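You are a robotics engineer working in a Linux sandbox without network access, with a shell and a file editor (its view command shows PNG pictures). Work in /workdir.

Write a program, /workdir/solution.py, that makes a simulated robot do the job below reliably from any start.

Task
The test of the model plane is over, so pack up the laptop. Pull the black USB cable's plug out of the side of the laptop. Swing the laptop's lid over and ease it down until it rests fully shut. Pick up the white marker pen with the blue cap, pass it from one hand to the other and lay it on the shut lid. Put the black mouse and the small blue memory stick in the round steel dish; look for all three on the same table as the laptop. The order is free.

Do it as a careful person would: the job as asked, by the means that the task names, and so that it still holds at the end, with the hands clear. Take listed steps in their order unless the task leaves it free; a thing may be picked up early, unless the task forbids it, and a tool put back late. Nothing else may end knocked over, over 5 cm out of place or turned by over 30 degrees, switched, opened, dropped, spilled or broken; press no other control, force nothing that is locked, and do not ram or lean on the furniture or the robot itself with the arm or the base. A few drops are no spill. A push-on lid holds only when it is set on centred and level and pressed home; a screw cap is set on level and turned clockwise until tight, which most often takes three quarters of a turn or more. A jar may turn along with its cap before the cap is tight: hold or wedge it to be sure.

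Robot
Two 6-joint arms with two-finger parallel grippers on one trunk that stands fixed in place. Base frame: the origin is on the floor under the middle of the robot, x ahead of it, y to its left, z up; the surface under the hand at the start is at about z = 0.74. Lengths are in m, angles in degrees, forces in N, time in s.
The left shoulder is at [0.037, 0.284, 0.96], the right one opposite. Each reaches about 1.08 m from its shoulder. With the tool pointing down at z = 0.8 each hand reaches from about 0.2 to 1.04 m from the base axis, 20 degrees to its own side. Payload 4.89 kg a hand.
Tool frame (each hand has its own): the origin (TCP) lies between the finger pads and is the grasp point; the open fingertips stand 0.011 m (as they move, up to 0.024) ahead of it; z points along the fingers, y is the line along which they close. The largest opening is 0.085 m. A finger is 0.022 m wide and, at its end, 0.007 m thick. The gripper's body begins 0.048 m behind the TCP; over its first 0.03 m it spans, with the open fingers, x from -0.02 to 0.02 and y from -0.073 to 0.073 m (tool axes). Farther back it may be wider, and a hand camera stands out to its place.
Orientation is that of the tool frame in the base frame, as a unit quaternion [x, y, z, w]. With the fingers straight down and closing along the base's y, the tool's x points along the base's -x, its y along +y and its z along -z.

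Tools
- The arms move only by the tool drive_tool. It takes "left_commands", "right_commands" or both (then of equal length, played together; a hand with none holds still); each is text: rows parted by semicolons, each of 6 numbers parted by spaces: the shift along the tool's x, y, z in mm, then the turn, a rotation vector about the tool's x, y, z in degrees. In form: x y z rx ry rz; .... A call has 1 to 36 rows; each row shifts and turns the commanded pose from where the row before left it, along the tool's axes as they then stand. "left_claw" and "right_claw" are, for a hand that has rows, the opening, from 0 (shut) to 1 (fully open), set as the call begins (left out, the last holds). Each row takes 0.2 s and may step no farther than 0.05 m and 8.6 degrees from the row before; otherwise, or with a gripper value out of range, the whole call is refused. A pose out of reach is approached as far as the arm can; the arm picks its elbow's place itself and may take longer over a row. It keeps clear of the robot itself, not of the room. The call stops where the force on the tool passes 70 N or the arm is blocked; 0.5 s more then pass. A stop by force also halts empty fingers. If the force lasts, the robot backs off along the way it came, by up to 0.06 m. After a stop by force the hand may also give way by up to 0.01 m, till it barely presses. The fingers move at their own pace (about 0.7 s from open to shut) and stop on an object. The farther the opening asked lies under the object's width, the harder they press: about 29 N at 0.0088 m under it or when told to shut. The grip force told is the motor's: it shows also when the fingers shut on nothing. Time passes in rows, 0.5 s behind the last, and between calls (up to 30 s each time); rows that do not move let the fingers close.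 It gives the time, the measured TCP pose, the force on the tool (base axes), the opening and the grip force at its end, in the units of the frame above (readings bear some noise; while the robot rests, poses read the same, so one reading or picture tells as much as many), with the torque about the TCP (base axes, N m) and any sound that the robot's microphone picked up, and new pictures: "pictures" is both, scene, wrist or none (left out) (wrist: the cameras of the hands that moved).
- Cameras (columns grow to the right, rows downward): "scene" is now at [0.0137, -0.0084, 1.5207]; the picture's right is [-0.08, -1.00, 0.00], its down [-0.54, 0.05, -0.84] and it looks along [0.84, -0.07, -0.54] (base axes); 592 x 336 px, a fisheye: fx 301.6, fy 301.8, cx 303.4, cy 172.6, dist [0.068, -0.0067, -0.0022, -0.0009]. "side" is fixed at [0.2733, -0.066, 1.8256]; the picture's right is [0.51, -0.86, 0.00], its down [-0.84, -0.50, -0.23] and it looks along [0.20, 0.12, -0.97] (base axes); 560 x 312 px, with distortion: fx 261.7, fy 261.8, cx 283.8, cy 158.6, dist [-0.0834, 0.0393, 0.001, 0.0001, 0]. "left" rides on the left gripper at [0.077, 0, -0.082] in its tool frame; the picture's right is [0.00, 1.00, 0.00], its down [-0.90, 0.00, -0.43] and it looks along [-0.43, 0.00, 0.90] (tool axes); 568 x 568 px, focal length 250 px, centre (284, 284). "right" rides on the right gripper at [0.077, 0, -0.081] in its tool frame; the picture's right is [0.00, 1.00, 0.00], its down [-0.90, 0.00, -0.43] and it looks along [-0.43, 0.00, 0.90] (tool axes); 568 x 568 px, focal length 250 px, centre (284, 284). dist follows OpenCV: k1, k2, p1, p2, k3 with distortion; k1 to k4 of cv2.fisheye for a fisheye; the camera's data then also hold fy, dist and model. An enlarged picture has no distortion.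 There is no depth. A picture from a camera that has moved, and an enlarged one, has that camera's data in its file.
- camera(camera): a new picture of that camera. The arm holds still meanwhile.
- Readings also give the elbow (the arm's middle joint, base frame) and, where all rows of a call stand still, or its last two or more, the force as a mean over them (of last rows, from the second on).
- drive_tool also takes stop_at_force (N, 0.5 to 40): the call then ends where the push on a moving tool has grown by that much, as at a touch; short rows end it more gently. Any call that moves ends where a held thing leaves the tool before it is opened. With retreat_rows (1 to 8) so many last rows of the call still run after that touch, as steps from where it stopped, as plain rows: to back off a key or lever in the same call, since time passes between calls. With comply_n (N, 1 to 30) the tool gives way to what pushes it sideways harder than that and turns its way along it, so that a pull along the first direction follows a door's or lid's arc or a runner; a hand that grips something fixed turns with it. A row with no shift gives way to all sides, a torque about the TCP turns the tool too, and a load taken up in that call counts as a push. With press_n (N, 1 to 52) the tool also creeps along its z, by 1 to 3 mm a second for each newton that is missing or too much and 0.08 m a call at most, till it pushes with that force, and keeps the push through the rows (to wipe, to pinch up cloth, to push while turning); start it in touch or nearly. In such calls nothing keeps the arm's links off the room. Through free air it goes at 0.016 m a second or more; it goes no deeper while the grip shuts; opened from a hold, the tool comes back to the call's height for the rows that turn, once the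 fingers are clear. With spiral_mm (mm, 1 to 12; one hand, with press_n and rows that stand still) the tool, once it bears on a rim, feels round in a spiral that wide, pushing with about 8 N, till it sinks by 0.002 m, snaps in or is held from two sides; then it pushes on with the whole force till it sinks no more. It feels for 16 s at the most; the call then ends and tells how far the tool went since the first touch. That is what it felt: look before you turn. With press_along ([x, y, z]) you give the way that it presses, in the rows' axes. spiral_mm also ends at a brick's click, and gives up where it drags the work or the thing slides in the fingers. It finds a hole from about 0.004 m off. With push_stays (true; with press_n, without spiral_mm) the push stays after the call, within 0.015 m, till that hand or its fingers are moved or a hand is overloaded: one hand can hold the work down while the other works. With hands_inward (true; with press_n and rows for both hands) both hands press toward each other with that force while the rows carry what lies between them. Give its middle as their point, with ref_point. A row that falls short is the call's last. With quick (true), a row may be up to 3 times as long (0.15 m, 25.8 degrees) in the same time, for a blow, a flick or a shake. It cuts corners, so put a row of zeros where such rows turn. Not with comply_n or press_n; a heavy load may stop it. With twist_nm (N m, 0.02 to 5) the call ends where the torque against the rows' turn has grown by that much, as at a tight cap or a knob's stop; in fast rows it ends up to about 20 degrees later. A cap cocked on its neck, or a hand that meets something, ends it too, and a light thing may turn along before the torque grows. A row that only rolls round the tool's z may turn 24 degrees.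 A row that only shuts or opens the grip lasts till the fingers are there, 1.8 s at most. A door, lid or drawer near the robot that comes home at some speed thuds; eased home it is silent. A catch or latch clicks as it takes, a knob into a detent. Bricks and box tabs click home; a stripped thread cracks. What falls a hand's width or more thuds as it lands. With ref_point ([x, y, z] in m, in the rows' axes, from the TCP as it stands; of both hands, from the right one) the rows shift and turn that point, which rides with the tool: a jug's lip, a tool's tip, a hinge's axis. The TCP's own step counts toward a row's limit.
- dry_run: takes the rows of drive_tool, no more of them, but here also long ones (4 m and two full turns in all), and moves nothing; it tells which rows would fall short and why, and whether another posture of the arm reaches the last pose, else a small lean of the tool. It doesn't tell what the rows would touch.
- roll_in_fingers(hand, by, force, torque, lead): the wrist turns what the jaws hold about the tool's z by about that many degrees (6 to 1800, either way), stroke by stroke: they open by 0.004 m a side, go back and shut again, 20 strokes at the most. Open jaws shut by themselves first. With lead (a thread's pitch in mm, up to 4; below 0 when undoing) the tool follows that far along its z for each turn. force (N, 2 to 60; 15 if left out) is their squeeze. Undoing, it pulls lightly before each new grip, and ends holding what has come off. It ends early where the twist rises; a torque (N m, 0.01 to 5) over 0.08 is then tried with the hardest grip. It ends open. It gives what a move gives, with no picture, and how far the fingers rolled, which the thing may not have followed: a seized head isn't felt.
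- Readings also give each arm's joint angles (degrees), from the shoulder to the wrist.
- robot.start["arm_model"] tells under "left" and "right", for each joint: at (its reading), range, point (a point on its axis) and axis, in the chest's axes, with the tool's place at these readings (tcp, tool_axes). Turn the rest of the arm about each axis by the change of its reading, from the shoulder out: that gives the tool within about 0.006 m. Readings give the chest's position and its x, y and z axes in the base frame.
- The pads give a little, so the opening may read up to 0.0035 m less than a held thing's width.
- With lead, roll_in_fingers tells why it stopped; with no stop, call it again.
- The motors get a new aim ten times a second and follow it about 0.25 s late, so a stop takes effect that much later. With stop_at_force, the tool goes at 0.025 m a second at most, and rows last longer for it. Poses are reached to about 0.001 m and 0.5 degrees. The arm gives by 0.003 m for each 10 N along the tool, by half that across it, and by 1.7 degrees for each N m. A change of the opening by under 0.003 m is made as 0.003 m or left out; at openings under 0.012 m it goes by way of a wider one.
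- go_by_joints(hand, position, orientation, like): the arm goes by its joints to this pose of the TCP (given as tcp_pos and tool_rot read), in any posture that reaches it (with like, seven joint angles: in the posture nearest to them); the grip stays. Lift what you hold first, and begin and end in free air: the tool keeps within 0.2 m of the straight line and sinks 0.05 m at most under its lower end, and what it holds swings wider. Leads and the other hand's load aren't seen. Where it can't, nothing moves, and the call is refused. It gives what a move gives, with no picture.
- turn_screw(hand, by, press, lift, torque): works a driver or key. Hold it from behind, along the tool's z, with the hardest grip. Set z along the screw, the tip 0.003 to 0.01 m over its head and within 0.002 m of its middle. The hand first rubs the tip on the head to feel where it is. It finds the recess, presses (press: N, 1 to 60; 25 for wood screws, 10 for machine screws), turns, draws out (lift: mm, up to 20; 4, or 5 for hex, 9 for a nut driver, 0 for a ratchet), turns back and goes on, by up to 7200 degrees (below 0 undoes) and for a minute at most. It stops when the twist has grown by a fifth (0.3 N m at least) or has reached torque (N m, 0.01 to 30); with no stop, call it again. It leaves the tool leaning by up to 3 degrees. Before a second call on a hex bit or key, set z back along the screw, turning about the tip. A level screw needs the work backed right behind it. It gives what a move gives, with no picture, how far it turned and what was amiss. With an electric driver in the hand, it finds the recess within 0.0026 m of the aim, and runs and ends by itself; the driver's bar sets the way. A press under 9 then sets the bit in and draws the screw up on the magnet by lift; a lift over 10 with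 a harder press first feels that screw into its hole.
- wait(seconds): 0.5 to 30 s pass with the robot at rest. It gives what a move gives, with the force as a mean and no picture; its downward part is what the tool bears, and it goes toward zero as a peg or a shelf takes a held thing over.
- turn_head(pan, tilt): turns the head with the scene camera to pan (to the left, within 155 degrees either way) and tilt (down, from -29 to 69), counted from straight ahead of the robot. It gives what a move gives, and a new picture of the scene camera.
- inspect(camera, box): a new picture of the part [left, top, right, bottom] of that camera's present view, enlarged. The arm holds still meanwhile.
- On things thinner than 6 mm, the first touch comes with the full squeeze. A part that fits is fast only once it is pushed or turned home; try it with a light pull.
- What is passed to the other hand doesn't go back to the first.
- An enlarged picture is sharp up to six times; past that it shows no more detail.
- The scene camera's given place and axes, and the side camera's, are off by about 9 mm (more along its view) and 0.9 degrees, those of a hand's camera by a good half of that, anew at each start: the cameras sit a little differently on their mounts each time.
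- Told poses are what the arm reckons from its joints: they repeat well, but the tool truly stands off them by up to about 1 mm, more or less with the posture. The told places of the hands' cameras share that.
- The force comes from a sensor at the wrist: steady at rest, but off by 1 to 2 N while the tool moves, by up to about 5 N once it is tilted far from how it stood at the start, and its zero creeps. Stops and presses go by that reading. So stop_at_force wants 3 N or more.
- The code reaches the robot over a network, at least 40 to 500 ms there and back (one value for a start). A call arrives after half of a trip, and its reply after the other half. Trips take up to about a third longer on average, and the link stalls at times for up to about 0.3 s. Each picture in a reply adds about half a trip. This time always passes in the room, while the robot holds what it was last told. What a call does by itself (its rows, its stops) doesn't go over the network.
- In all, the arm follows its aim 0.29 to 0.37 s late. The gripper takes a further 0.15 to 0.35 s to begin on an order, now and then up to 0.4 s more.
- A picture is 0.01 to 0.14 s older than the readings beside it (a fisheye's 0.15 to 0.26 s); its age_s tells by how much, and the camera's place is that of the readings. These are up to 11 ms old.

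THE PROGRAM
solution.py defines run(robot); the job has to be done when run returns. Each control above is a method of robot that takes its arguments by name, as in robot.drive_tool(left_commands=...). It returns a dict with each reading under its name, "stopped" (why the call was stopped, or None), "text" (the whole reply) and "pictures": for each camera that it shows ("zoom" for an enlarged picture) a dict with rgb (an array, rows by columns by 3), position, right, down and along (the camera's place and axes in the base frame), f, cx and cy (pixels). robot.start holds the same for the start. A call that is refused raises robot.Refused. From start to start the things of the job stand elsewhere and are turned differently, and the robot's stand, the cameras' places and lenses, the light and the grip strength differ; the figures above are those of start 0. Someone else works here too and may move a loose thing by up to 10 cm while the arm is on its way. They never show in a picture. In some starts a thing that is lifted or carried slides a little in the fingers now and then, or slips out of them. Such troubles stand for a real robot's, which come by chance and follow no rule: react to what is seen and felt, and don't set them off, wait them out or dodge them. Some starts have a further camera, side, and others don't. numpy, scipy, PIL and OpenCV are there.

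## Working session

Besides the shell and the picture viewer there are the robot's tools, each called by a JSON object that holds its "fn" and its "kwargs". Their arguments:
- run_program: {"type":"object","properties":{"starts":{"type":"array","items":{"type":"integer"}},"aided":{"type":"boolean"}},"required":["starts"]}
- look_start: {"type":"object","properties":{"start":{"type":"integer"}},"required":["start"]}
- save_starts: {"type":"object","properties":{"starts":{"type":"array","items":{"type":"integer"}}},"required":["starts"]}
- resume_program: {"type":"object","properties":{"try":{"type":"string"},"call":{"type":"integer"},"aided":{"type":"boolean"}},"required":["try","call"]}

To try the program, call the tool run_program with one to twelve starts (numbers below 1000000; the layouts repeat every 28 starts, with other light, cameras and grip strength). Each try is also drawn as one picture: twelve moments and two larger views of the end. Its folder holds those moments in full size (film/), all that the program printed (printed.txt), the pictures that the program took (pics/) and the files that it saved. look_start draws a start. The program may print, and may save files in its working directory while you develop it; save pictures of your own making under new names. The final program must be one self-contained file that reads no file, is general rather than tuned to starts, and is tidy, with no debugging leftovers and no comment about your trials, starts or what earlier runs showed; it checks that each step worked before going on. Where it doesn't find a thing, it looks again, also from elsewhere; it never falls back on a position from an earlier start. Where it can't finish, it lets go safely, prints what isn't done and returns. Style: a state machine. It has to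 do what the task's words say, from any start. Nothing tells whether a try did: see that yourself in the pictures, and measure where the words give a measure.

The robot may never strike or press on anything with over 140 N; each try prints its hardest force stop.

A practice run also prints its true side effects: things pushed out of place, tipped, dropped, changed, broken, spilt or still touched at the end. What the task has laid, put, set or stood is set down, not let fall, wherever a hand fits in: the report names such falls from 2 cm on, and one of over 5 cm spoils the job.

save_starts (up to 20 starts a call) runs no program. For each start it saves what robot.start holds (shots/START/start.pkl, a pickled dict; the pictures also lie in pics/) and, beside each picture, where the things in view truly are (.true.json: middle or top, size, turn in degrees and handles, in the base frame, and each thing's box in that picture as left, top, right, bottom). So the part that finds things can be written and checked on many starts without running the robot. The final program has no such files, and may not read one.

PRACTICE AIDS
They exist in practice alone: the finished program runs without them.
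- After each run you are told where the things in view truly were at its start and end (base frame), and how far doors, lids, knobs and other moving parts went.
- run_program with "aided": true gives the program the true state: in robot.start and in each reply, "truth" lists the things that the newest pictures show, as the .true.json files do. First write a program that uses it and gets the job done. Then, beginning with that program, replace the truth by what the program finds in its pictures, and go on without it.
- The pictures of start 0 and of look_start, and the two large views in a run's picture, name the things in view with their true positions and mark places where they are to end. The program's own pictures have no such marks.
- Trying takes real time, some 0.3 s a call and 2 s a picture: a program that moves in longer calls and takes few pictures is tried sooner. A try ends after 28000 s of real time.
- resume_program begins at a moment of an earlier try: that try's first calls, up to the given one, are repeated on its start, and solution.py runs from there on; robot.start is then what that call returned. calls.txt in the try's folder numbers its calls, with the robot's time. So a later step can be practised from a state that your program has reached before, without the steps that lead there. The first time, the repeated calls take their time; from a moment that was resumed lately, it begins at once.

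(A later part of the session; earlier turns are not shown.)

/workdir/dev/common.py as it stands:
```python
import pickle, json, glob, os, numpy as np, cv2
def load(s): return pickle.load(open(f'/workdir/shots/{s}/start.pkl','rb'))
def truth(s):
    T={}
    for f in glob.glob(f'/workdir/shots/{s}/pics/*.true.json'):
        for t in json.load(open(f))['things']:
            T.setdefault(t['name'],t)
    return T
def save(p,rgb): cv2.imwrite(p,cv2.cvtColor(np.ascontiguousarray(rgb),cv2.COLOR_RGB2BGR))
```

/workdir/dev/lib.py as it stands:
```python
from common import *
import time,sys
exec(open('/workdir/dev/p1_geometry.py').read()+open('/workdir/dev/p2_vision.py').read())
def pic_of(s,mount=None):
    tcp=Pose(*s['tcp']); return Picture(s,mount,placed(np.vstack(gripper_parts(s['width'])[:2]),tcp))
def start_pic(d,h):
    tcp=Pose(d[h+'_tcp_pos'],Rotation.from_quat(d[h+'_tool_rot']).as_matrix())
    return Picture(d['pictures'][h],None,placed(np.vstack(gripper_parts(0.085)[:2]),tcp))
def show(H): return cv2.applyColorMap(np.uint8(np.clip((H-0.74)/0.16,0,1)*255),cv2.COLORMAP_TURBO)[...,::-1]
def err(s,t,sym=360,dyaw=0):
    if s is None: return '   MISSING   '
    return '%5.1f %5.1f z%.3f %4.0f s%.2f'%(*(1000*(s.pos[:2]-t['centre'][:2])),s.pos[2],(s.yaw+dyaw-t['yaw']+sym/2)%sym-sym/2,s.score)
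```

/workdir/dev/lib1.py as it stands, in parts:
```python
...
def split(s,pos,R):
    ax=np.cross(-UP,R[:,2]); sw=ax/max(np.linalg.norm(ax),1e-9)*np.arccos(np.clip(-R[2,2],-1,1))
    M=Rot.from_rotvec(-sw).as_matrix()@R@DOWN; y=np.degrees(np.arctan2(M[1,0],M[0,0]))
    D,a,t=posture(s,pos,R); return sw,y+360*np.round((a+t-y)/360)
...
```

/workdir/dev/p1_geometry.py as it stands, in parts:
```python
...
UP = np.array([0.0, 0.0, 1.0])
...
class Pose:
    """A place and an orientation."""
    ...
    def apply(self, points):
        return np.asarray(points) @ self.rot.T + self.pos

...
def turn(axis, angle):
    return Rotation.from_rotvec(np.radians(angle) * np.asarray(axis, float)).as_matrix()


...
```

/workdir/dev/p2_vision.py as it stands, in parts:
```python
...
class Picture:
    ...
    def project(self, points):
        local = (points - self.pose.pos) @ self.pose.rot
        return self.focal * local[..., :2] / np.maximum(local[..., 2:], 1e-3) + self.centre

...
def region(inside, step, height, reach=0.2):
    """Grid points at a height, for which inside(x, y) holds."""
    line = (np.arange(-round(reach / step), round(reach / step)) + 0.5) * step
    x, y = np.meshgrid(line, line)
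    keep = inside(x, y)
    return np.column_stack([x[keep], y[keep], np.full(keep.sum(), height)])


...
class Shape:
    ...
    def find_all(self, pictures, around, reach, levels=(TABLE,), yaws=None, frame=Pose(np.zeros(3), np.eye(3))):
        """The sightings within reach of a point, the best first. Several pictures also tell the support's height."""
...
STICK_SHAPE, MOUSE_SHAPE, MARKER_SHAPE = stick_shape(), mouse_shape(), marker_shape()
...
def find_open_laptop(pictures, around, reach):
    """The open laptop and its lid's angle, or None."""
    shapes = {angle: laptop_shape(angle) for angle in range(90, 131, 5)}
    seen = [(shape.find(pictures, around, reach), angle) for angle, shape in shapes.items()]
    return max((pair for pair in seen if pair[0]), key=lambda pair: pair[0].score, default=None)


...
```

```bash
cd /workdir/dev; cat t4.py; cat t3.py | head -40; python3 - <<'E'
from lib import *
T=truth(0)
for k,v in T.items(): print(k,{a:b for a,b in v.items() if a not in('box','name')})
E
```

```text
from lib import *
S=pickle.load(open('../runs/005_start8/shots.pkl','rb')); F=np.load('../runs/005_start8/fix_right.npy')
get=lambda t,i=0:[s for s in S if s['tag']==t][i]
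ims=[]
for p in [pic_of(get('plugheld'),F),pic_of(get('wireless mouse over'),F),pic_of(get('dish'),F),start_pic(load(10),'left')]:
    im=np.uint8((p.rgb/255)**0.5*255); c,_=cv2.findContours(p.clear,cv2.RETR_LIST,cv2.CHAIN_APPROX_NONE); cv2.drawContours(im,c,-1,(255,0,0))
    k=lambda n:p.colours[n][...,0][...,None]
    cl=np.uint8(np.clip(k('wood')*[200,160,0]+k('blue')*[0,0,255]+k('dark')*[120,0,0]+k('grey')*[0,110,0]+k('white')*[255,145,255],0,255))
    ims.append(np.vstack([im,cl]))
save('v/e1.png',cv2.resize(np.hstack(ims),None,fx=0.8,fy=0.8,interpolation=cv2.INTER_AREA))
from hm1 import *
def hd(d): return np.array([np.cos(np.radians(d)),np.sin(np.radians(d)),0])
def plane(v,c,yaw,w,h,res):
    ex,ey=hd(yaw),-hd(yaw+90); o=np.array(c)-ex*(w/2-0.5)*res-ey*(h/2-0.5)*res
    K=np.array([[v.f,0,v.c[0]],[0,v.f,v.c[1]],[0,0,1]])
    im=cv2.warpPerspective(v.rgb,K@v.R.T@np.array([ex*res,ey*res,o-v.p]).T,(w,h),flags=cv2.INTER_CUBIC|cv2.WARP_INVERSE_MAP)
    for k in range(-10,11):
        x=int(w/2+k*0.01/res); y=int(h/2+k*0.01/res)
        cv2.line(im,(x,h//2-4),(x,h//2+4),(255,0,0)); cv2.line(im,(w//2-4,y),(w//2+4,y),(255,0,0))
    return im
run='005_start26'; S=pickle.load(open(f'../runs/{run}/shots.pkl','rb')); F={h:np.load(f'../runs/{run}/fix_{h}.npy') for h in('left','right')}
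get=lambda t,i=0:[s for s in S if s['tag']==t][i]
T=get('plugfar')['truth']; T0=truth(26)
def P(tag,n,res,i=0,dz=0,dy=0):
    s=get(tag,i); return plane(View(s,F[s['cam']]),np.array(T0[n]['centre'])+[0,0,dz],T0[n]['yaw']+dy,620,420,res)
ims=[P('usb stick','usb stick',0.00015),P('survey','marker pen',0.00025,3),P('wireless mouse far','wireless mouse',0.0002,dz=-0.005),P('plug','large data plug',0.00015,dz=0.002,dy=90),P('dish','steel parts dish',0.0004,dz=0.021),P('wireless mouse','wireless mouse',0.0002,dz=-0.005)]
save('v/e1.png',np.vstack([np.hstack(ims[:3]),np.hstack(ims[3:])]))
large data plug {'centre': [0.53, -0.073, 0.748], 'size': [0.016, 0.008, 0.043], 'yaw': -6.0, 'tilt': 90, 'foot_top_z': [0.744, 0.752]}
laptop lid {'centre': [0.621, 0.089, 0.859], 'handles': [[0.655, 0.085, 0.964]], 'moves': 'turns', 'axis': [0.11, 0.99, 0.0], 'pivot': [0.586, 0.092, 0.758], 'now': 108.1, 'shut_open': [0.0, 130.0]}
marker pen {'centre': [0.47, 0.3, 0.749], 'size': [0.135, 0.02, 0.018], 'yaw': -180.0, 'tilt': 0, 'foot_top_z': [0.74, 0.758]}
laptop {'centre': [0.48, 0.104, 0.747], 'size': [0.32, 0.22, 0.015], 'yaw': 84.0, 'tilt': 0, 'foot_top_z': [0.74, 0.755]}
wireless mouse {'centre': [0.436, -0.191, 0.758], 'size': [0.092, 0.057, 0.035], 'yaw': 69.0, 'tilt': 0, 'foot_top_z': [0.74, 0.775]}
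dish {'top': [0.91, -0.065, 0.754], 'size': [0.094, 0.094], 'yaw': 90.0}
usb stick {'centre': [0.4, -0.29, 0.744], 'size': [0.058, 0.018, 0.009], 'yaw': 90.0, 'tilt': 0, 'foot_top_z': [0.74, 0.749]}
steel parts dish {'centre': [0.91, -0.065, 0.761], 'size': [0.15, 0.146, 0.042], 'yaw': 90.0, 'tilt': 0, 'foot_top_z': [0.74, 0.782]}
right mouse button {'centre': [0.454, -0.172, 0.764], 'handles': [[0.458, -0.168, 0.765]], 'moves': 'slides', 'axis': [0.0, 0.0, -1.0], 'now': -0.0, 'shut_open': [0.0, 0.001]}
mouse wheel {'centre': [0.446, -0.166, 0.761], 'moves': 'turns', 'axis': [-0.93, 0.37, 0.0], 'pivot': [0.446, -0.166, 0.761], 'now': -0.0, 'shut_open': [0.0, 360.0]}
left mouse button {'centre': [0.435, -0.165, 0.764], 'handles': [[0.435, -0.159, 0.765]], 'moves': 'slides', 'axis': [0.0, 0.0, -1.0], 'now': -0.0, 'shut_open': [0.0, 0.001]}
servo power cable {'centre': [0.521, -0.172, 0.747], 'corners': [[0.494, -0.192, 0.744], [0.564, -0.256, 0.757], [0.579, -0.126, 0.748], [0.494, -0.135, 0.742]], 'top_z': 0.758}
usb data cable {'centre': [0.532, -0.175, 0.746], 'corners': [[0.496, -0.166, 0.742], [0.515, -0.207, 0.743], [0.607, -0.214, 0.755], [0.527, -0.096, 0.748]], 'top_z': 0.755}
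small data plug {'centre': [0.612, -0.229, 0.754], 'size': [0.01, 0.006, 0.027], 'yaw': -159.0, 'tilt': 90, 'foot_top_z': [0.751, 0.757]}
cross servo horn {'centre': [0.57, -0.208, 0.742], 'size': [0.033, 0.019, 0.004], 'yaw': 112.0, 'tilt': 180, 'foot_top_z': [0.74, 0.744]}
white jumper wire {'centre': [0.547, -0.15, 0.741], 'corners': [[0.53, -0.165, 0.741], [0.531, -0.18, 0.741], [0.581, -0.141, 0.741], [0.566, -0.137, 0.741]], 'top_z': 0.741}
```

View /workdir/start0/pics/000_left.png

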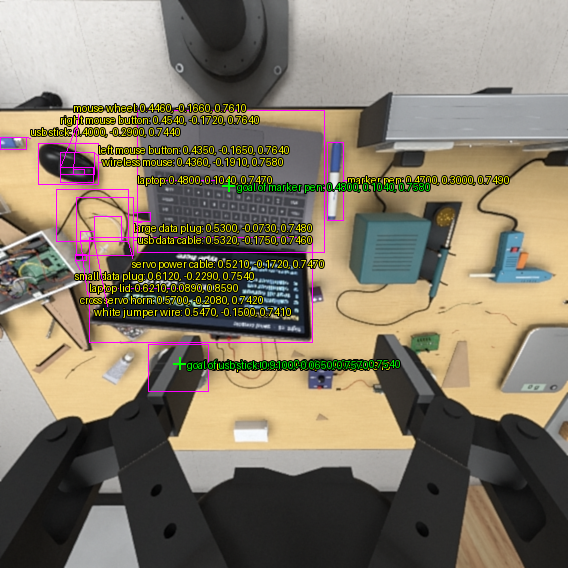

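View /workdir/start0/pics/000_right.png

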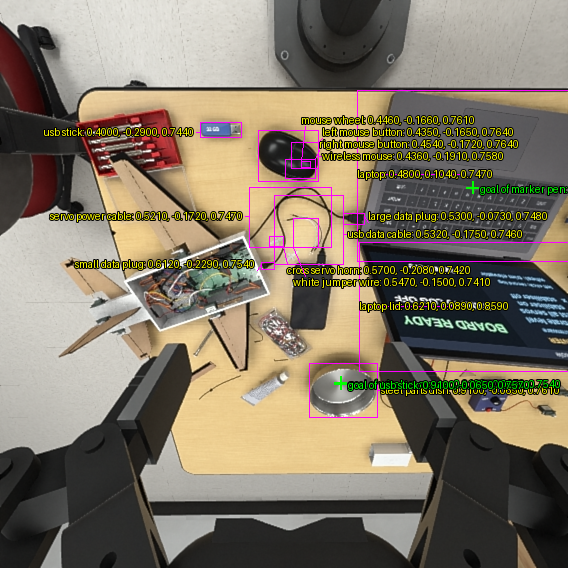

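```bash
cd /workdir/dev; cat > t5.py <<'E'
from lib import *
for s in range(0,40):
    d=load(s); T=truth(s); P=[start_pic(d,h) for h in('left','right')]
    t0=time.time(); r=find_open_laptop(P,(0.5,0.1),0.25); t1=time.time()
    out='%2d %4.1fs '%(s,t1-t0)+(err(r[0],T['laptop'],360,90)+' %d'%r[1] if r else 'MISSING')
    for n,sh,pics,c,R,sym,dy in[('usb stick',STICK_SHAPE,P[1:],(0.45,-0.25),0.3,360,0),('wireless mouse',MOUSE_SHAPE,P[1:],(0.45,-0.25),0.3,180,0),('marker pen',MARKER_SHAPE,P[:1],(0.45,0.35),0.3,360,0)]:
        t0=time.time(); a=sh.find_all(pics,c,R)
        out+=' | '+(err(a[0] if a else None,T[n],sym,dy) if n in T else 'n/a')+' (%d %.2f) %.1fs'%(len(a),a[1].score if len(a)>1 else 0,time.time()-t0)
    print(out,flush=True)
E
python3 t5.py
```

```text
 0  8.6s   2.2   0.3 z0.740   -0 s0.85 110 |  -0.5  -4.5 z0.740    0 s0.89 (4 0.89) 0.1s |   0.5  -1.0 z0.740   -1 s0.95 (1 0.00) 0.2s |   4.3  -1.6 z0.740    0 s0.84 (1 0.00) 0.2s
 1  8.5s   5.7   1.2 z0.740    0 s0.83 110 |  15.0   2.2 z0.740    1 s0.89 (3 0.79) 0.1s |  14.7   4.0 z0.740   -1 s0.95 (2 0.72) 0.2s |  -0.2   4.8 z0.740    0 s0.90 (1 0.00) 0.1s
 2  8.4s  -1.8  -2.7 z0.740    0 s0.81 110 |  -7.5  -5.3 z0.740    0 s0.94 (3 0.84) 0.1s |  -6.3  -2.5 z0.740   -1 s0.94 (2 0.78) 0.2s |   8.3 -11.9 z0.740    0 s0.89 (1 0.00) 0.1s
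 3  7.6s  -3.0   4.4 z0.740   -0 s0.78 110 |   5.0   3.8 z0.740   -0 s0.94 (2 0.85) 0.1s |   5.5   3.3 z0.740   -0 s0.95 (1 0.00) 0.2s |  -7.3   5.1 z0.740    0 s0.94 (2 0.60) 0.2s
 4  9.5s  -2.5   3.0 z0.740    0 s0.84 110 |  -0.9   3.2 z0.740    0 s0.85 (4 0.85) 0.1s |   0.3   7.0 z0.740   -0 s0.95 (1 0.00) 0.2s |  -2.5  -3.4 z0.740   -0 s0.86 (1 0.00) 0.2s
 5  9.2s  11.2  -6.2 z0.740    1 s0.77 105 |  12.2  -8.7 z0.740    0 s0.81 (4 0.81) 0.1s |  11.5  -6.8 z0.740   -1 s0.93 (2 0.78) 0.2s |   1.1  -2.5 z0.740   -1 s0.86 (1 0.00) 0.1s
 6 10.1s  -1.4  -0.2 z0.740   -1 s0.85 110 |  -3.4   0.7 z0.740   -0 s0.90 (3 0.80) 0.1s |  -3.0   2.0 z0.740   -1 s0.93 (1 0.00) 0.2s |   3.1  -1.4 z0.740   -1 s0.88 (1 0.00) 0.3s
 7  8.9s   1.5   2.6 z0.740    0 s0.85 110 |   4.1   3.2 z0.740    0 s0.83 (3 0.73) 0.1s |   5.0   4.0 z0.740   -2 s0.92 (1 0.00) 0.2s |   1.1   2.8 z0.740   -0 s0.70 (1 0.00) 0.1s
 8  9.9s  -2.8  -7.6 z0.740    0 s0.82 105 |  -2.8   0.4 z0.740   -0 s0.87 (3 0.87) 0.1s |  -3.2   2.8 z0.740   -1 s0.93 (2 0.77) 0.2s |  -2.3  -9.5 z0.740   -0 s0.87 (1 0.00) 0.1s
 9  8.9s  -2.2  -1.7 z0.740    0 s0.83 110 |  -2.8   7.6 z0.740   -1 s0.87 (4 0.87) 0.1s |  -3.2  10.0 z0.740   -1 s0.94 (1 0.00) 0.2s |   4.4  -2.2 z0.740   -0 s0.86 (1 0.00) 0.1s
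10  9.4s  -5.4  -5.5 z0.740    0 s0.81 110 |  -1.9  -7.1 z0.740    1 s0.89 (4 0.89) 0.1s |  -1.0  -4.3 z0.740   -1 s0.95 (1 0.00) 0.2s |  -1.3   0.7 z0.740   -1 s0.78 (1 0.00) 0.1s
11  9.4s  -7.9  -5.0 z0.740    0 s0.80 110 |   2.5  -1.4 z0.740   -0 s0.80 (3 0.72) 0.1s |   4.0   1.3 z0.740   -1 s0.94 (1 0.00) 0.2s |  -7.7  -2.3 z0.740    0 s0.92 (2 0.64) 0.1s
12  8.4s  -6.1   2.8 z0.740    0 s0.87 110 |  -6.6  -0.9 z0.740    0 s0.78 (4 0.78) 0.1s |  -5.5   3.5 z0.740   -1 s0.95 (1 0.00) 0.2s |  -1.9   0.9 z0.740   -0 s0.86 (1 0.00) 0.2s
13  9.4s  -5.8   3.2 z0.740    1 s0.86 110 |  -2.8  -3.4 z0.740   -1 s0.87 (4 0.87) 0.1s |  -3.2  -0.0 z0.740   -0 s0.94 (1 0.00) 0.2s |  -1.4  -1.3 z0.740    0 s0.90 (1 0.00) 0.2s
14  9.5s   6.5   2.4 z0.740   -1 s0.87 110 |   5.0  -0.2 z0.740    0 s0.88 (4 0.88) 0.1s |   5.5   0.8 z0.740   -1 s0.94 (2 0.73) 0.2s |   8.6  -0.0 z0.740   -0 s0.91 (1 0.00) 0.1s
15  8.8s   0.7   1.4 z0.740   -0 s0.83 105 |  -1.3  -1.8 z0.740    0 s0.79 (3 0.79) 0.1s |  -2.0   0.5 z0.740   -2 s0.89 (2 0.77) 0.2s |   7.4   0.9 z0.740   -0 s0.78 (1 0.00) 0.1s
16  4.3s MISSING |    MISSING    (0 0.00) 0.0s |    MISSING    (0 0.00) 0.2s |    MISSING    (0 0.00) 0.2s
17  8.4s   6.0  -3.0 z0.740   -0 s0.68 110 |    MISSING    (0 0.00) 0.1s |   1.5   2.5 z0.740   -1 s0.93 (2 0.79) 0.2s |   6.8  -1.9 z0.740   -0 s0.64 (1 0.00) 0.1s
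18  9.2s   3.7   1.2 z0.740   -0 s0.84 110 |  -0.3  -5.6 z0.740   -0 s0.85 (3 0.76) 0.1s |  -0.5  -3.3 z0.740    0 s0.91 (1 0.00) 0.2s |   7.5   3.4 z0.740    1 s0.88 (1 0.00) 0.1s
19  7.5s  -5.8  -4.2 z0.740    0 s0.77 110 |  -0.3  -3.0 z0.740   -1 s0.88 (4 0.88) 0.1s |  -2.3  -2.8 z0.740   -0 s0.94 (2 0.74) 0.2s |  -2.9  -4.7 z0.740   -1 s0.85 (1 0.00) 0.3s
20  8.2s  -2.6  -1.0 z0.740   -1 s0.69 115 |    MISSING    (0 0.00) 0.0s |  -5.0  -1.8 z0.740    3 s0.95 (1 0.00) 0.2s |   4.5  -1.9 z0.740   -1 s0.87 (1 0.00) 0.2s
21 10.4s   5.0  -3.7 z0.740   -0 s0.83 110 |   4.7  -7.4 z0.740    0 s0.83 (3 0.74) 0.1s |   5.8  -5.5 z0.740   -3 s0.92 (2 0.72) 0.3s |   5.5  -3.7 z0.740   -0 s0.91 (1 0.00) 0.1s
22 10.2s  -5.1  -5.9 z0.740    2 s0.74 110 |   1.9  -5.6 z0.740    0 s0.89 (4 0.89) 0.1s |   2.8  -4.5 z0.740   -2 s0.94 (1 0.00) 0.2s |  -2.9   3.4 z0.740   -0 s0.92 (1 0.00) 0.5s
23 10.1s   5.1 -10.7 z0.740    2 s0.76 110 |  14.7  -9.9 z0.740   -0 s0.82 (4 0.82) 0.1s |  13.7  -9.0 z0.740   -1 s0.90 (2 0.75) 0.2s |   2.2   0.2 z0.740   -0 s0.74 (1 0.00) 0.2s
24  9.3s   1.4   2.7 z0.740    0 s0.85 110 |  -0.3  -1.2 z0.740    0 s0.81 (3 0.72) 0.1s |  -0.2   1.3 z0.740   -2 s0.91 (1 0.00) 0.2s |   4.6   4.1 z0.740    0 s0.93 (1 0.00) 0.2s
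25  9.6s  -1.1  -0.4 z0.740    1 s0.88 110 |  -1.9  -5.2 z0.740    0 s0.81 (4 0.81) 0.1s |  -1.5  -1.8 z0.740   -1 s0.94 (2 0.73) 0.2s |   4.0   7.0 z0.740   -0 s0.83 (1 0.00) 0.1s
26  9.3s  11.2  -0.8 z0.740    0 s0.81 110 |   8.8  -6.8 z0.740   -3 s0.84 (4 0.77) 0.1s |   9.8  -5.8 z0.740   -2 s0.90 (2 0.75) 0.2s |   7.5   5.4 z0.740   -1 s0.85 (1 0.00) 0.1s
27 10.8s   2.0  -1.3 z0.740   -1 s0.85 105 |   5.0  -3.4 z0.740   -1 s0.77 (3 0.69) 0.1s |   4.5  -0.5 z0.740   -1 s0.92 (2 0.72) 0.4s |   1.3  -2.4 z0.740   -1 s0.87 (1 0.00) 0.3s
28  9.3s  -5.9  -3.0 z0.740   -0 s0.82 110 |  -2.8  -3.1 z0.740    0 s0.86 (4 0.86) 0.1s |  -3.0  -1.0 z0.740   -1 s0.95 (2 0.74) 0.2s |  -0.1  -3.4 z0.740   -0 s0.84 (1 0.00) 0.1s
29  8.7s  -7.8   3.3 z0.740   -0 s0.88 110 | -11.2  -4.9 z0.740    0 s0.88 (4 0.88) 0.1s |  -9.0  -1.0 z0.740   -2 s0.94 (3 0.76) 0.2s |  -3.0   4.2 z0.740   -0 s0.92 (1 0.00) 0.2s
30  8.2s   4.3  -5.5 z0.740   -1 s0.82 105 |   6.6  -5.9 z0.740    0 s0.87 (3 0.78) 0.1s |   6.8  -4.0 z0.740   -2 s0.93 (2 0.77) 0.2s |  -2.6  -6.9 z0.740   -1 s0.91 (1 0.00) 0.1s
31  8.1s  -8.9   1.1 z0.740   -0 s0.71 110 |   1.2   7.6 z0.740   -0 s0.84 (4 0.84) 0.1s |   2.0   9.3 z0.740   -1 s0.94 (1 0.00) 0.2s |  -9.3   3.6 z0.740    0 s0.90 (2 0.60) 0.7s
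32  9.6s  -3.4  -1.6 z0.740    0 s0.84 110 |   0.6   3.5 z0.740   -0 s0.77 (2 0.70) 0.0s |   0.5   6.5 z0.740   -1 s0.93 (2 0.75) 0.2s |  -4.4  -3.1 z0.740    0 s0.68 (1 0.00) 0.1s
33  9.2s  -2.6   1.7 z0.740   -0 s0.83 110 |  -5.5  -0.1 z0.740    0 s0.87 (4 0.87) 0.1s |  -4.5   1.0 z0.740   -1 s0.95 (1 0.00) 0.2s |   4.3  -1.6 z0.740   -1 s0.88 (1 0.00) 0.2s
34  9.3s  -5.6   2.9 z0.740   -1 s0.89 110 |  -6.9   3.0 z0.740   -0 s0.84 (3 0.75) 0.1s |  -5.5   4.0 z0.740   -1 s0.94 (3 0.77) 0.2s |  -4.4   0.4 z0.740   -1 s0.89 (1 0.00) 0.2s
35  8.9s  -3.5  12.2 z0.740    0 s0.86 110 |  -6.2  10.1 z0.740   -0 s0.94 (3 0.84) 0.1s |  -5.2  12.2 z0.740   -1 s0.95 (1 0.00) 0.2s |   0.2   5.3 z0.740    0 s0.89 (1 0.00) 0.6s
36  9.3s   2.0   1.6 z0.740    0 s0.86 110 |   0.0  -4.0 z0.740    0 s0.82 (4 0.82) 0.1s |   0.0  -1.3 z0.740   -2 s0.89 (2 0.74) 0.2s |   8.0   4.5 z0.740   -0 s0.87 (1 0.00) 0.1s
37  8.6s   0.4  -3.9 z0.740    0 s0.82 110 |   2.2 -10.3 z0.740   -1 s0.86 (3 0.78) 0.1s |   0.7  -8.5 z0.740   -1 s0.93 (2 0.76) 0.2s |   4.2   0.3 z0.740   -1 s0.76 (1 0.00) 0.1s
38  8.7s  -8.5  -8.1 z0.740    1 s0.74 110 |   8.1  -2.1 z0.740   -2 s0.83 (4 0.83) 0.1s |   8.2  -3.5 z0.740   -2 s0.92 (1 0.00) 0.2s | -10.6  10.7 z0.740    0 s0.88 (1 0.00) 0.1s
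39  8.0s  -3.3  -0.2 z0.740   -0 s0.84 110 |  -8.1  -4.9 z0.740    1 s0.91 (3 0.81) 0.1s |  -6.0  -1.5 z0.740   -2 s0.94 (3 0.74) 0.2s |   2.0  -5.1 z0.740    0 s0.94 (2 0.59) 0.2s
```

```bash
cd /workdir/dev; cat >> lib.py <<'E'
def classes(p):
    k=lambda n:p.colours[n][...,0][...,None]
    return np.uint8(np.clip(k('wood')*[200,160,0]+k('blue')*[0,0,255]+k('dark')*[120,0,0]+k('grey')*[0,110,0]+k('white')*[255,145,255],0,255))
E
python3 - <<'E'
from lib import *
ims=[]
for s,h in [(16,'left'),(16,'right'),(17,'right'),(20,'right')]:
    p=start_pic(load(s),h); ims.append(np.vstack([p.rgb[:470],classes(p)[:470]]))
save('v/e1.png',cv2.resize(np.hstack(ims),None,fx=0.85,fy=0.85,interpolation=cv2.INTER_AREA))
E
```

```text
(no output)
```

View /workdir/dev/v/e1.png

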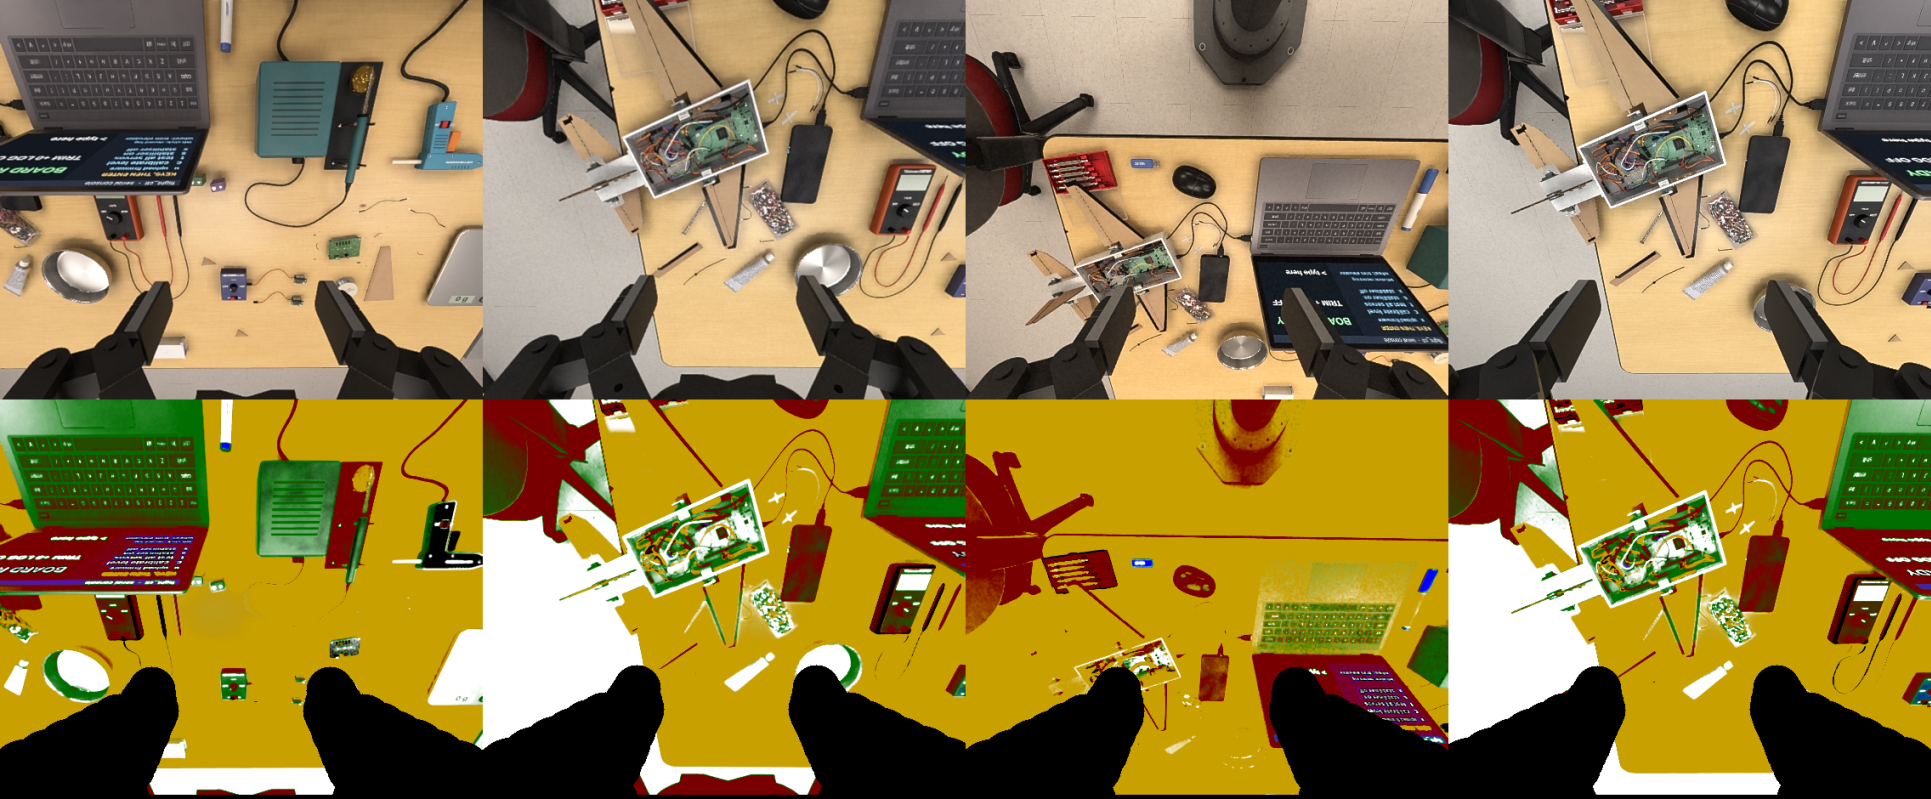

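```bash
cd /workdir/dev; cat > t6.py <<'E'
from lib import *
def col(p,pts):
    px=p.project(pts); ok=(px>5).all(1)&(px<560).all(1); px=px[ok].astype(int); px=px[p.clear[px[:,1],px[:,0]]>0]
    if len(px)<8: return np.full(3,np.nan)
    return np.median(p.rgb[px[:,1],px[:,0]].astype(float),0)
f=lambda c:'%3.0f %5.2f %5.2f'%(c[1],np.log((c[0]+5)/(c[2]+5)),np.log((c[0]+5)/(c[1]+5)))
for s in range(40):
    d=load(s); T=truth(s); L=Pose(T['laptop']['centre'],turn(UP,T['laptop']['yaw']-90))
    for h in('left','right'):
        p=start_pic(d,h)
        lap=col(p,L.apply(region(lambda x,y:(x>-0.1)&(x<-0.04)&(abs(y)<0.15),0.004,0.008)))
        P=np.array(T['usb stick' if h=='right' else 'marker pen']['centre'])*[1,1,0] if 'usb stick' in T else np.zeros(3)
        tab=col(p,P+region(lambda x,y:np.hypot(x,y)<0.045,0.003,0.74))
        fin=p.rgb[490:560,:][p.rgb[490:560,:].max(-1)<70].mean(0)
        red, green, blue = cv2.split(cv2.GaussianBlur(p.rgb.astype(np.float32), (0, 0), 0.6) + 5)
        w=np.log(red/blue); ok=(p.clear>0)&(green > 0.74 * red) & (green < 1.02 * red) & (green > 70)
        print('%2d %s'%(s,h[0]),'table',f(tab),'| lap',f(lap),'| finger',f(fin),'| q',np.round(np.percentile(w[ok],[5,50,85,95]),2))
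E
python3 t6.py
```

```text
 0 l table 141  0.35  0.13 | lap 103 -0.03  0.02 | finger  33  0.03  0.01 | q [-0.05  0.11  0.47  0.49]
 0 r table 191  0.44  0.14 | lap  94 -0.01  0.01 | finger  36  0.05  0.01 | q [-0.03  0.07  0.48  0.5 ]
 1 l table 139  0.37  0.14 | lap  97 -0.06  0.03 | finger  32  0.00  0.02 | q [-0.07  0.31  0.43  0.46]
 1 r table 166  0.44  0.18 | lap  94  0.02  0.06 | finger  29  0.10  0.08 | q [0.   0.25 0.5  0.53]
 2 l table 168  0.45  0.13 | lap 110 -0.01  0.01 | finger  40  0.05 -0.00 | q [-0.02  0.39  0.5   0.52]
 2 r table 183  0.32  0.09 | lap  99 -0.12 -0.03 | finger  38 -0.09 -0.05 | q [0.06 0.35 0.38 0.41]
 3 l table 111  0.27  0.13 | lap  83 -0.14 -0.01 | finger  23 -0.09 -0.01 | q [-0.14  0.3   0.38  0.4 ]
 3 r table 162  0.36  0.12 | lap 100 -0.16 -0.01 | finger  27 -0.12 -0.02 | q [-0.1   0.25  0.35  0.37]
 4 l table 119  0.41  0.13 | lap  79 -0.02  0.01 | finger  25  0.03  0.00 | q [-0.03  0.13  0.49  0.51]
 4 r table 153  0.54  0.14 | lap  76  0.08  0.01 | finger  27  0.15  0.01 | q [0.06 0.18 0.58 0.6 ]
 5 l table 170  0.47  0.15 | lap 102 -0.01  0.04 | finger  43  0.05  0.03 | q [-0.03  0.12  0.48  0.51]
 5 r table 172  0.53  0.20 | lap  94  0.07  0.08 | finger  35  0.12  0.08 | q [0.05 0.13 0.55 0.57]
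 6 l table 146  0.18  0.07 | lap 109 -0.09 -0.02 | finger  33 -0.02 -0.03 | q [-0.02  0.39  0.42  0.45]
 6 r table 170  0.38  0.11 | lap  90 -0.07 -0.02 | finger  27 -0.00 -0.02 | q [-0.06  0.29  0.43  0.46]
 7 l table 158  0.46  0.19 | lap 107  0.10  0.08 | finger  29  0.20  0.09 | q [0.07 0.18 0.59 0.62]
 7 r table 162  0.53  0.20 | lap  88  0.06  0.07 | finger  22  0.18  0.10 | q [0.04 0.26 0.56 0.59]
 8 l table 133  0.30  0.12 | lap  97 -0.02  0.03 | finger  29  0.05  0.04 | q [-0.03  0.37  0.5   0.52]
 8 r table 158  0.44  0.13 | lap  95 -0.06 -0.01 | finger  29 -0.02 -0.02 | q [-0.05  0.02  0.44  0.46]
 9 l table 146  0.40  0.11 | lap  99 -0.06 -0.01 | finger  33 -0.01 -0.03 | q [-0.06  0.38  0.45  0.47]
 9 r table 159  0.51  0.17 | lap  97  0.01  0.02 | finger  30  0.08  0.02 | q [0.   0.09 0.51 0.54]
10 l table 200  0.39  0.13 | lap 124  0.02  0.03 | finger  40  0.09  0.03 | q [-0.    0.11  0.42  0.51]
10 r table 178  0.42  0.13 | lap 111 -0.05 -0.01 | finger  37  0.03 -0.00 | q [-0.05  0.28  0.44  0.47]
11 l table 117  0.55  0.17 | lap  81  0.06  0.03 | finger  29  0.12  0.03 | q [0.04 0.51 0.59 0.62]
11 r table 139  0.64  0.21 | lap  94  0.16  0.09 | finger  29  0.26  0.10 | q [0.14 0.57 0.68 0.7 ]
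12 l table 115  0.53  0.21 | lap  86  0.10  0.07 | finger  28  0.19  0.08 | q [0.07 0.52 0.62 0.64]
12 r table 157  0.60  0.21 | lap  87  0.13  0.08 | finger  26  0.22  0.09 | q [0.12 0.23 0.64 0.66]
13 l table 126  0.44  0.16 | lap  88 -0.02  0.02 | finger  29  0.06  0.02 | q [-0.03  0.42  0.51  0.53]
13 r table 178  0.47  0.15 | lap  97 -0.01  0.02 | finger  33  0.05  0.02 | q [-0.03  0.08  0.5   0.52]
14 l table 126  0.31  0.07 | lap  89 -0.11 -0.05 | finger  27 -0.05 -0.07 | q [0.19 0.4  0.43 0.45]
14 r table 181  0.47  0.14 | lap 105 -0.03  0.01 | finger  33  0.03  0.01 | q [-0.04  0.05  0.47  0.5 ]
15 l table 146  0.40  0.16 | lap  99  0.06  0.07 | finger  30  0.13  0.06 | q [0.03 0.14 0.56 0.59]
15 r table 164  0.52  0.18 | lap 102  0.01  0.05 | finger  28  0.08  0.05 | q [0.   0.09 0.52 0.54]
16 l table 130  0.62  0.22 | lap  94  0.09  0.09 | finger  24  0.21  0.11 | q [0.06 0.54 0.63 0.65]
16 r table nan   nan   nan | lap nan   nan   nan | finger  28  0.15  0.07 | q [0.04 0.44 0.55 0.58]
17 l table 162  0.43  0.16 | lap 122  0.10  0.07 | finger  39  0.18  0.07 | q [0.08 0.18 0.59 0.62]
17 r table 180  0.64  0.23 | lap 118  0.17  0.10 | finger  33  0.26  0.12 | q [0.15 0.24 0.64 0.68]
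18 l table 167  0.37  0.10 | lap 112 -0.03  0.00 | finger  36  0.02 -0.01 | q [-0.04  0.05  0.44  0.47]
18 r table 170  0.45  0.16 | lap 104 -0.03  0.02 | finger  30  0.04  0.03 | q [-0.04  0.05  0.46  0.49]
19 l table 155  0.44  0.16 | lap 105  0.01  0.04 | finger  27  0.08  0.04 | q [-0.    0.07  0.51  0.54]
19 r table 187  0.50  0.16 | lap  98  0.01  0.03 | finger  30  0.09  0.04 | q [-0.    0.07  0.5   0.53]
20 l table 117  0.47  0.16 | lap  81  0.03  0.03 | finger  27  0.11  0.04 | q [0.02 0.45 0.55 0.58]
20 r table 189  0.53  0.17 | lap 124  0.03  0.04 | finger  34  0.11  0.05 | q [0.01 0.42 0.53 0.55]
21 l table 111  0.49  0.20 | lap  89  0.05  0.06 | finger  27  0.16  0.07 | q [0.04 0.53 0.61 0.63]
21 r table 186  0.50  0.18 | lap 100  0.04  0.05 | finger  32  0.12  0.06 | q [0.01 0.12 0.54 0.56]
22 l table 155  0.47  0.13 | lap 103 -0.03  0.02 | finger  39  0.01 -0.00 | q [-0.05  0.37  0.47  0.5 ]
22 r table 165  0.45  0.14 | lap 119 -0.02  0.01 | finger  32  0.07  0.01 | q [-0.03  0.4   0.49  0.52]
23 l table 168  0.45  0.15 | lap 105  0.05  0.04 | finger  36  0.11  0.04 | q [0.03 0.12 0.51 0.55]
23 r table 186  0.52  0.17 | lap 115  0.06  0.04 | finger  38  0.12  0.04 | q [0.03 0.12 0.52 0.55]
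24 l table 168  0.35  0.10 | lap 119 -0.07 -0.01 | finger  38  0.01 -0.01 | q [-0.06  0.34  0.45  0.47]
24 r table 172  0.50  0.19 | lap  93  0.03  0.06 | finger  28  0.11  0.06 | q [0.   0.12 0.52 0.54]
25 l table 127  0.48  0.18 | lap 100  0.03  0.05 | finger  32  0.11  0.05 | q [0.01 0.47 0.56 0.58]
25 r table 158  0.57  0.20 | lap  90  0.08  0.08 | finger  25  0.17  0.08 | q [0.07 0.16 0.59 0.61]
26 l table 125  0.42  0.16 | lap  96  0.03  0.05 | finger  33  0.10  0.05 | q [0.01 0.37 0.53 0.56]
26 r table 199  0.45  0.15 | lap 131 -0.01  0.02 | finger  40  0.00 -0.00 | q [-0.05  0.03  0.43  0.47]
27 l table 145  0.48  0.19 | lap  99  0.06  0.07 | finger  30  0.16  0.09 | q [0.04 0.13 0.55 0.58]
27 r table 170  0.58  0.21 | lap  94  0.10  0.08 | finger  27  0.18  0.09 | q [0.08 0.17 0.59 0.62]
28 l table 138  0.45  0.16 | lap 100  0.06  0.04 | finger  34  0.12  0.04 | q [0.04 0.13 0.57 0.6 ]
28 r table 122  0.60  0.20 | lap  66  0.07  0.05 | finger  20  0.17  0.07 | q [0.08 0.49 0.61 0.63]
29 l table 131  0.42  0.15 | lap  93 -0.03  0.03 | finger  33  0.02  0.02 | q [-0.05  0.41  0.49  0.51]
29 r table 172  0.39  0.15 | lap  92 -0.06  0.03 | finger  34 -0.01  0.03 | q [-0.07  0.25  0.46  0.48]
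30 l table 112  0.47  0.14 | lap  77 -0.04  0.01 | finger  22  0.08  0.03 | q [-0.02  0.44  0.52  0.54]
30 r table 152  0.45  0.14 | lap  84 -0.02  0.01 | finger  27  0.03  0.01 | q [-0.03  0.04  0.48  0.5 ]
31 l table 122  0.06 -0.07 | lap  93 -0.32 -0.18 | finger  30 -0.31 -0.23 | q [0.1  0.26 0.68 0.8 ]
31 r table 162  0.52  0.17 | lap  89  0.02  0.03 | finger  30  0.07  0.02 | q [0.   0.09 0.51 0.53]
32 l table 126  0.53  0.20 | lap  81  0.10  0.09 | finger  29  0.19  0.10 | q [0.09 0.2  0.62 0.64]
32 r table 161  0.62  0.23 | lap  87  0.13  0.09 | finger  26  0.21  0.11 | q [0.11 0.19 0.62 0.65]
33 l table 133  0.51  0.17 | lap  85  0.02  0.05 | finger  25  0.09  0.05 | q [0.   0.37 0.54 0.57]
33 r table 164  0.50  0.18 | lap  82  0.02  0.06 | finger  36  0.08  0.05 | q [0.01 0.09 0.53 0.55]
34 l table 130  0.37  0.13 | lap  95  0.06  0.08 | finger  30  0.13  0.08 | q [0.04 0.41 0.57 0.59]
34 r table 178  0.52  0.19 | lap 100  0.04  0.06 | finger  33  0.11  0.06 | q [0.   0.31 0.54 0.56]
35 l table 124  0.15  0.07 | lap  90 -0.18 -0.03 | finger  24 -0.15 -0.05 | q [-0.08  0.3   0.34  0.36]
35 r table 150  0.36  0.14 | lap  80 -0.11  0.00 | finger  27 -0.06  0.00 | q [-0.11 -0.02  0.4   0.42]
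36 l table 166  0.34  0.11 | lap 115 -0.02  0.02 | finger  36  0.05  0.02 | q [-0.03  0.07  0.48  0.51]
36 r table 183  0.46  0.16 | lap 109 -0.02  0.02 | finger  33  0.05  0.02 | q [-0.03  0.06  0.48  0.5 ]
37 l table 128  0.51  0.20 | lap  85  0.08  0.10 | finger  24  0.20  0.11 | q [0.08 0.18 0.6  0.62]
37 r table 178  0.48  0.16 | lap 111 -0.01  0.03 | finger  31  0.04  0.02 | q [-0.01  0.07  0.48  0.51]
38 l table 156  0.43  0.15 | lap  92  0.02  0.05 | finger  33  0.09  0.04 | q [-0.    0.35  0.51  0.54]
38 r table 172  0.49  0.17 | lap 103  0.00  0.05 | finger  31  0.06  0.05 | q [-0.02  0.07  0.47  0.5 ]
39 l table 160  0.38  0.11 | lap  99 -0.09 -0.01 | finger  31 -0.02 -0.01 | q [-0.1   0.36  0.42  0.44]
39 r table 194  0.39  0.14 | lap 103 -0.04  0.03 | finger  38  0.02  0.02 | q [-0.07  0.1   0.45  0.48]
```

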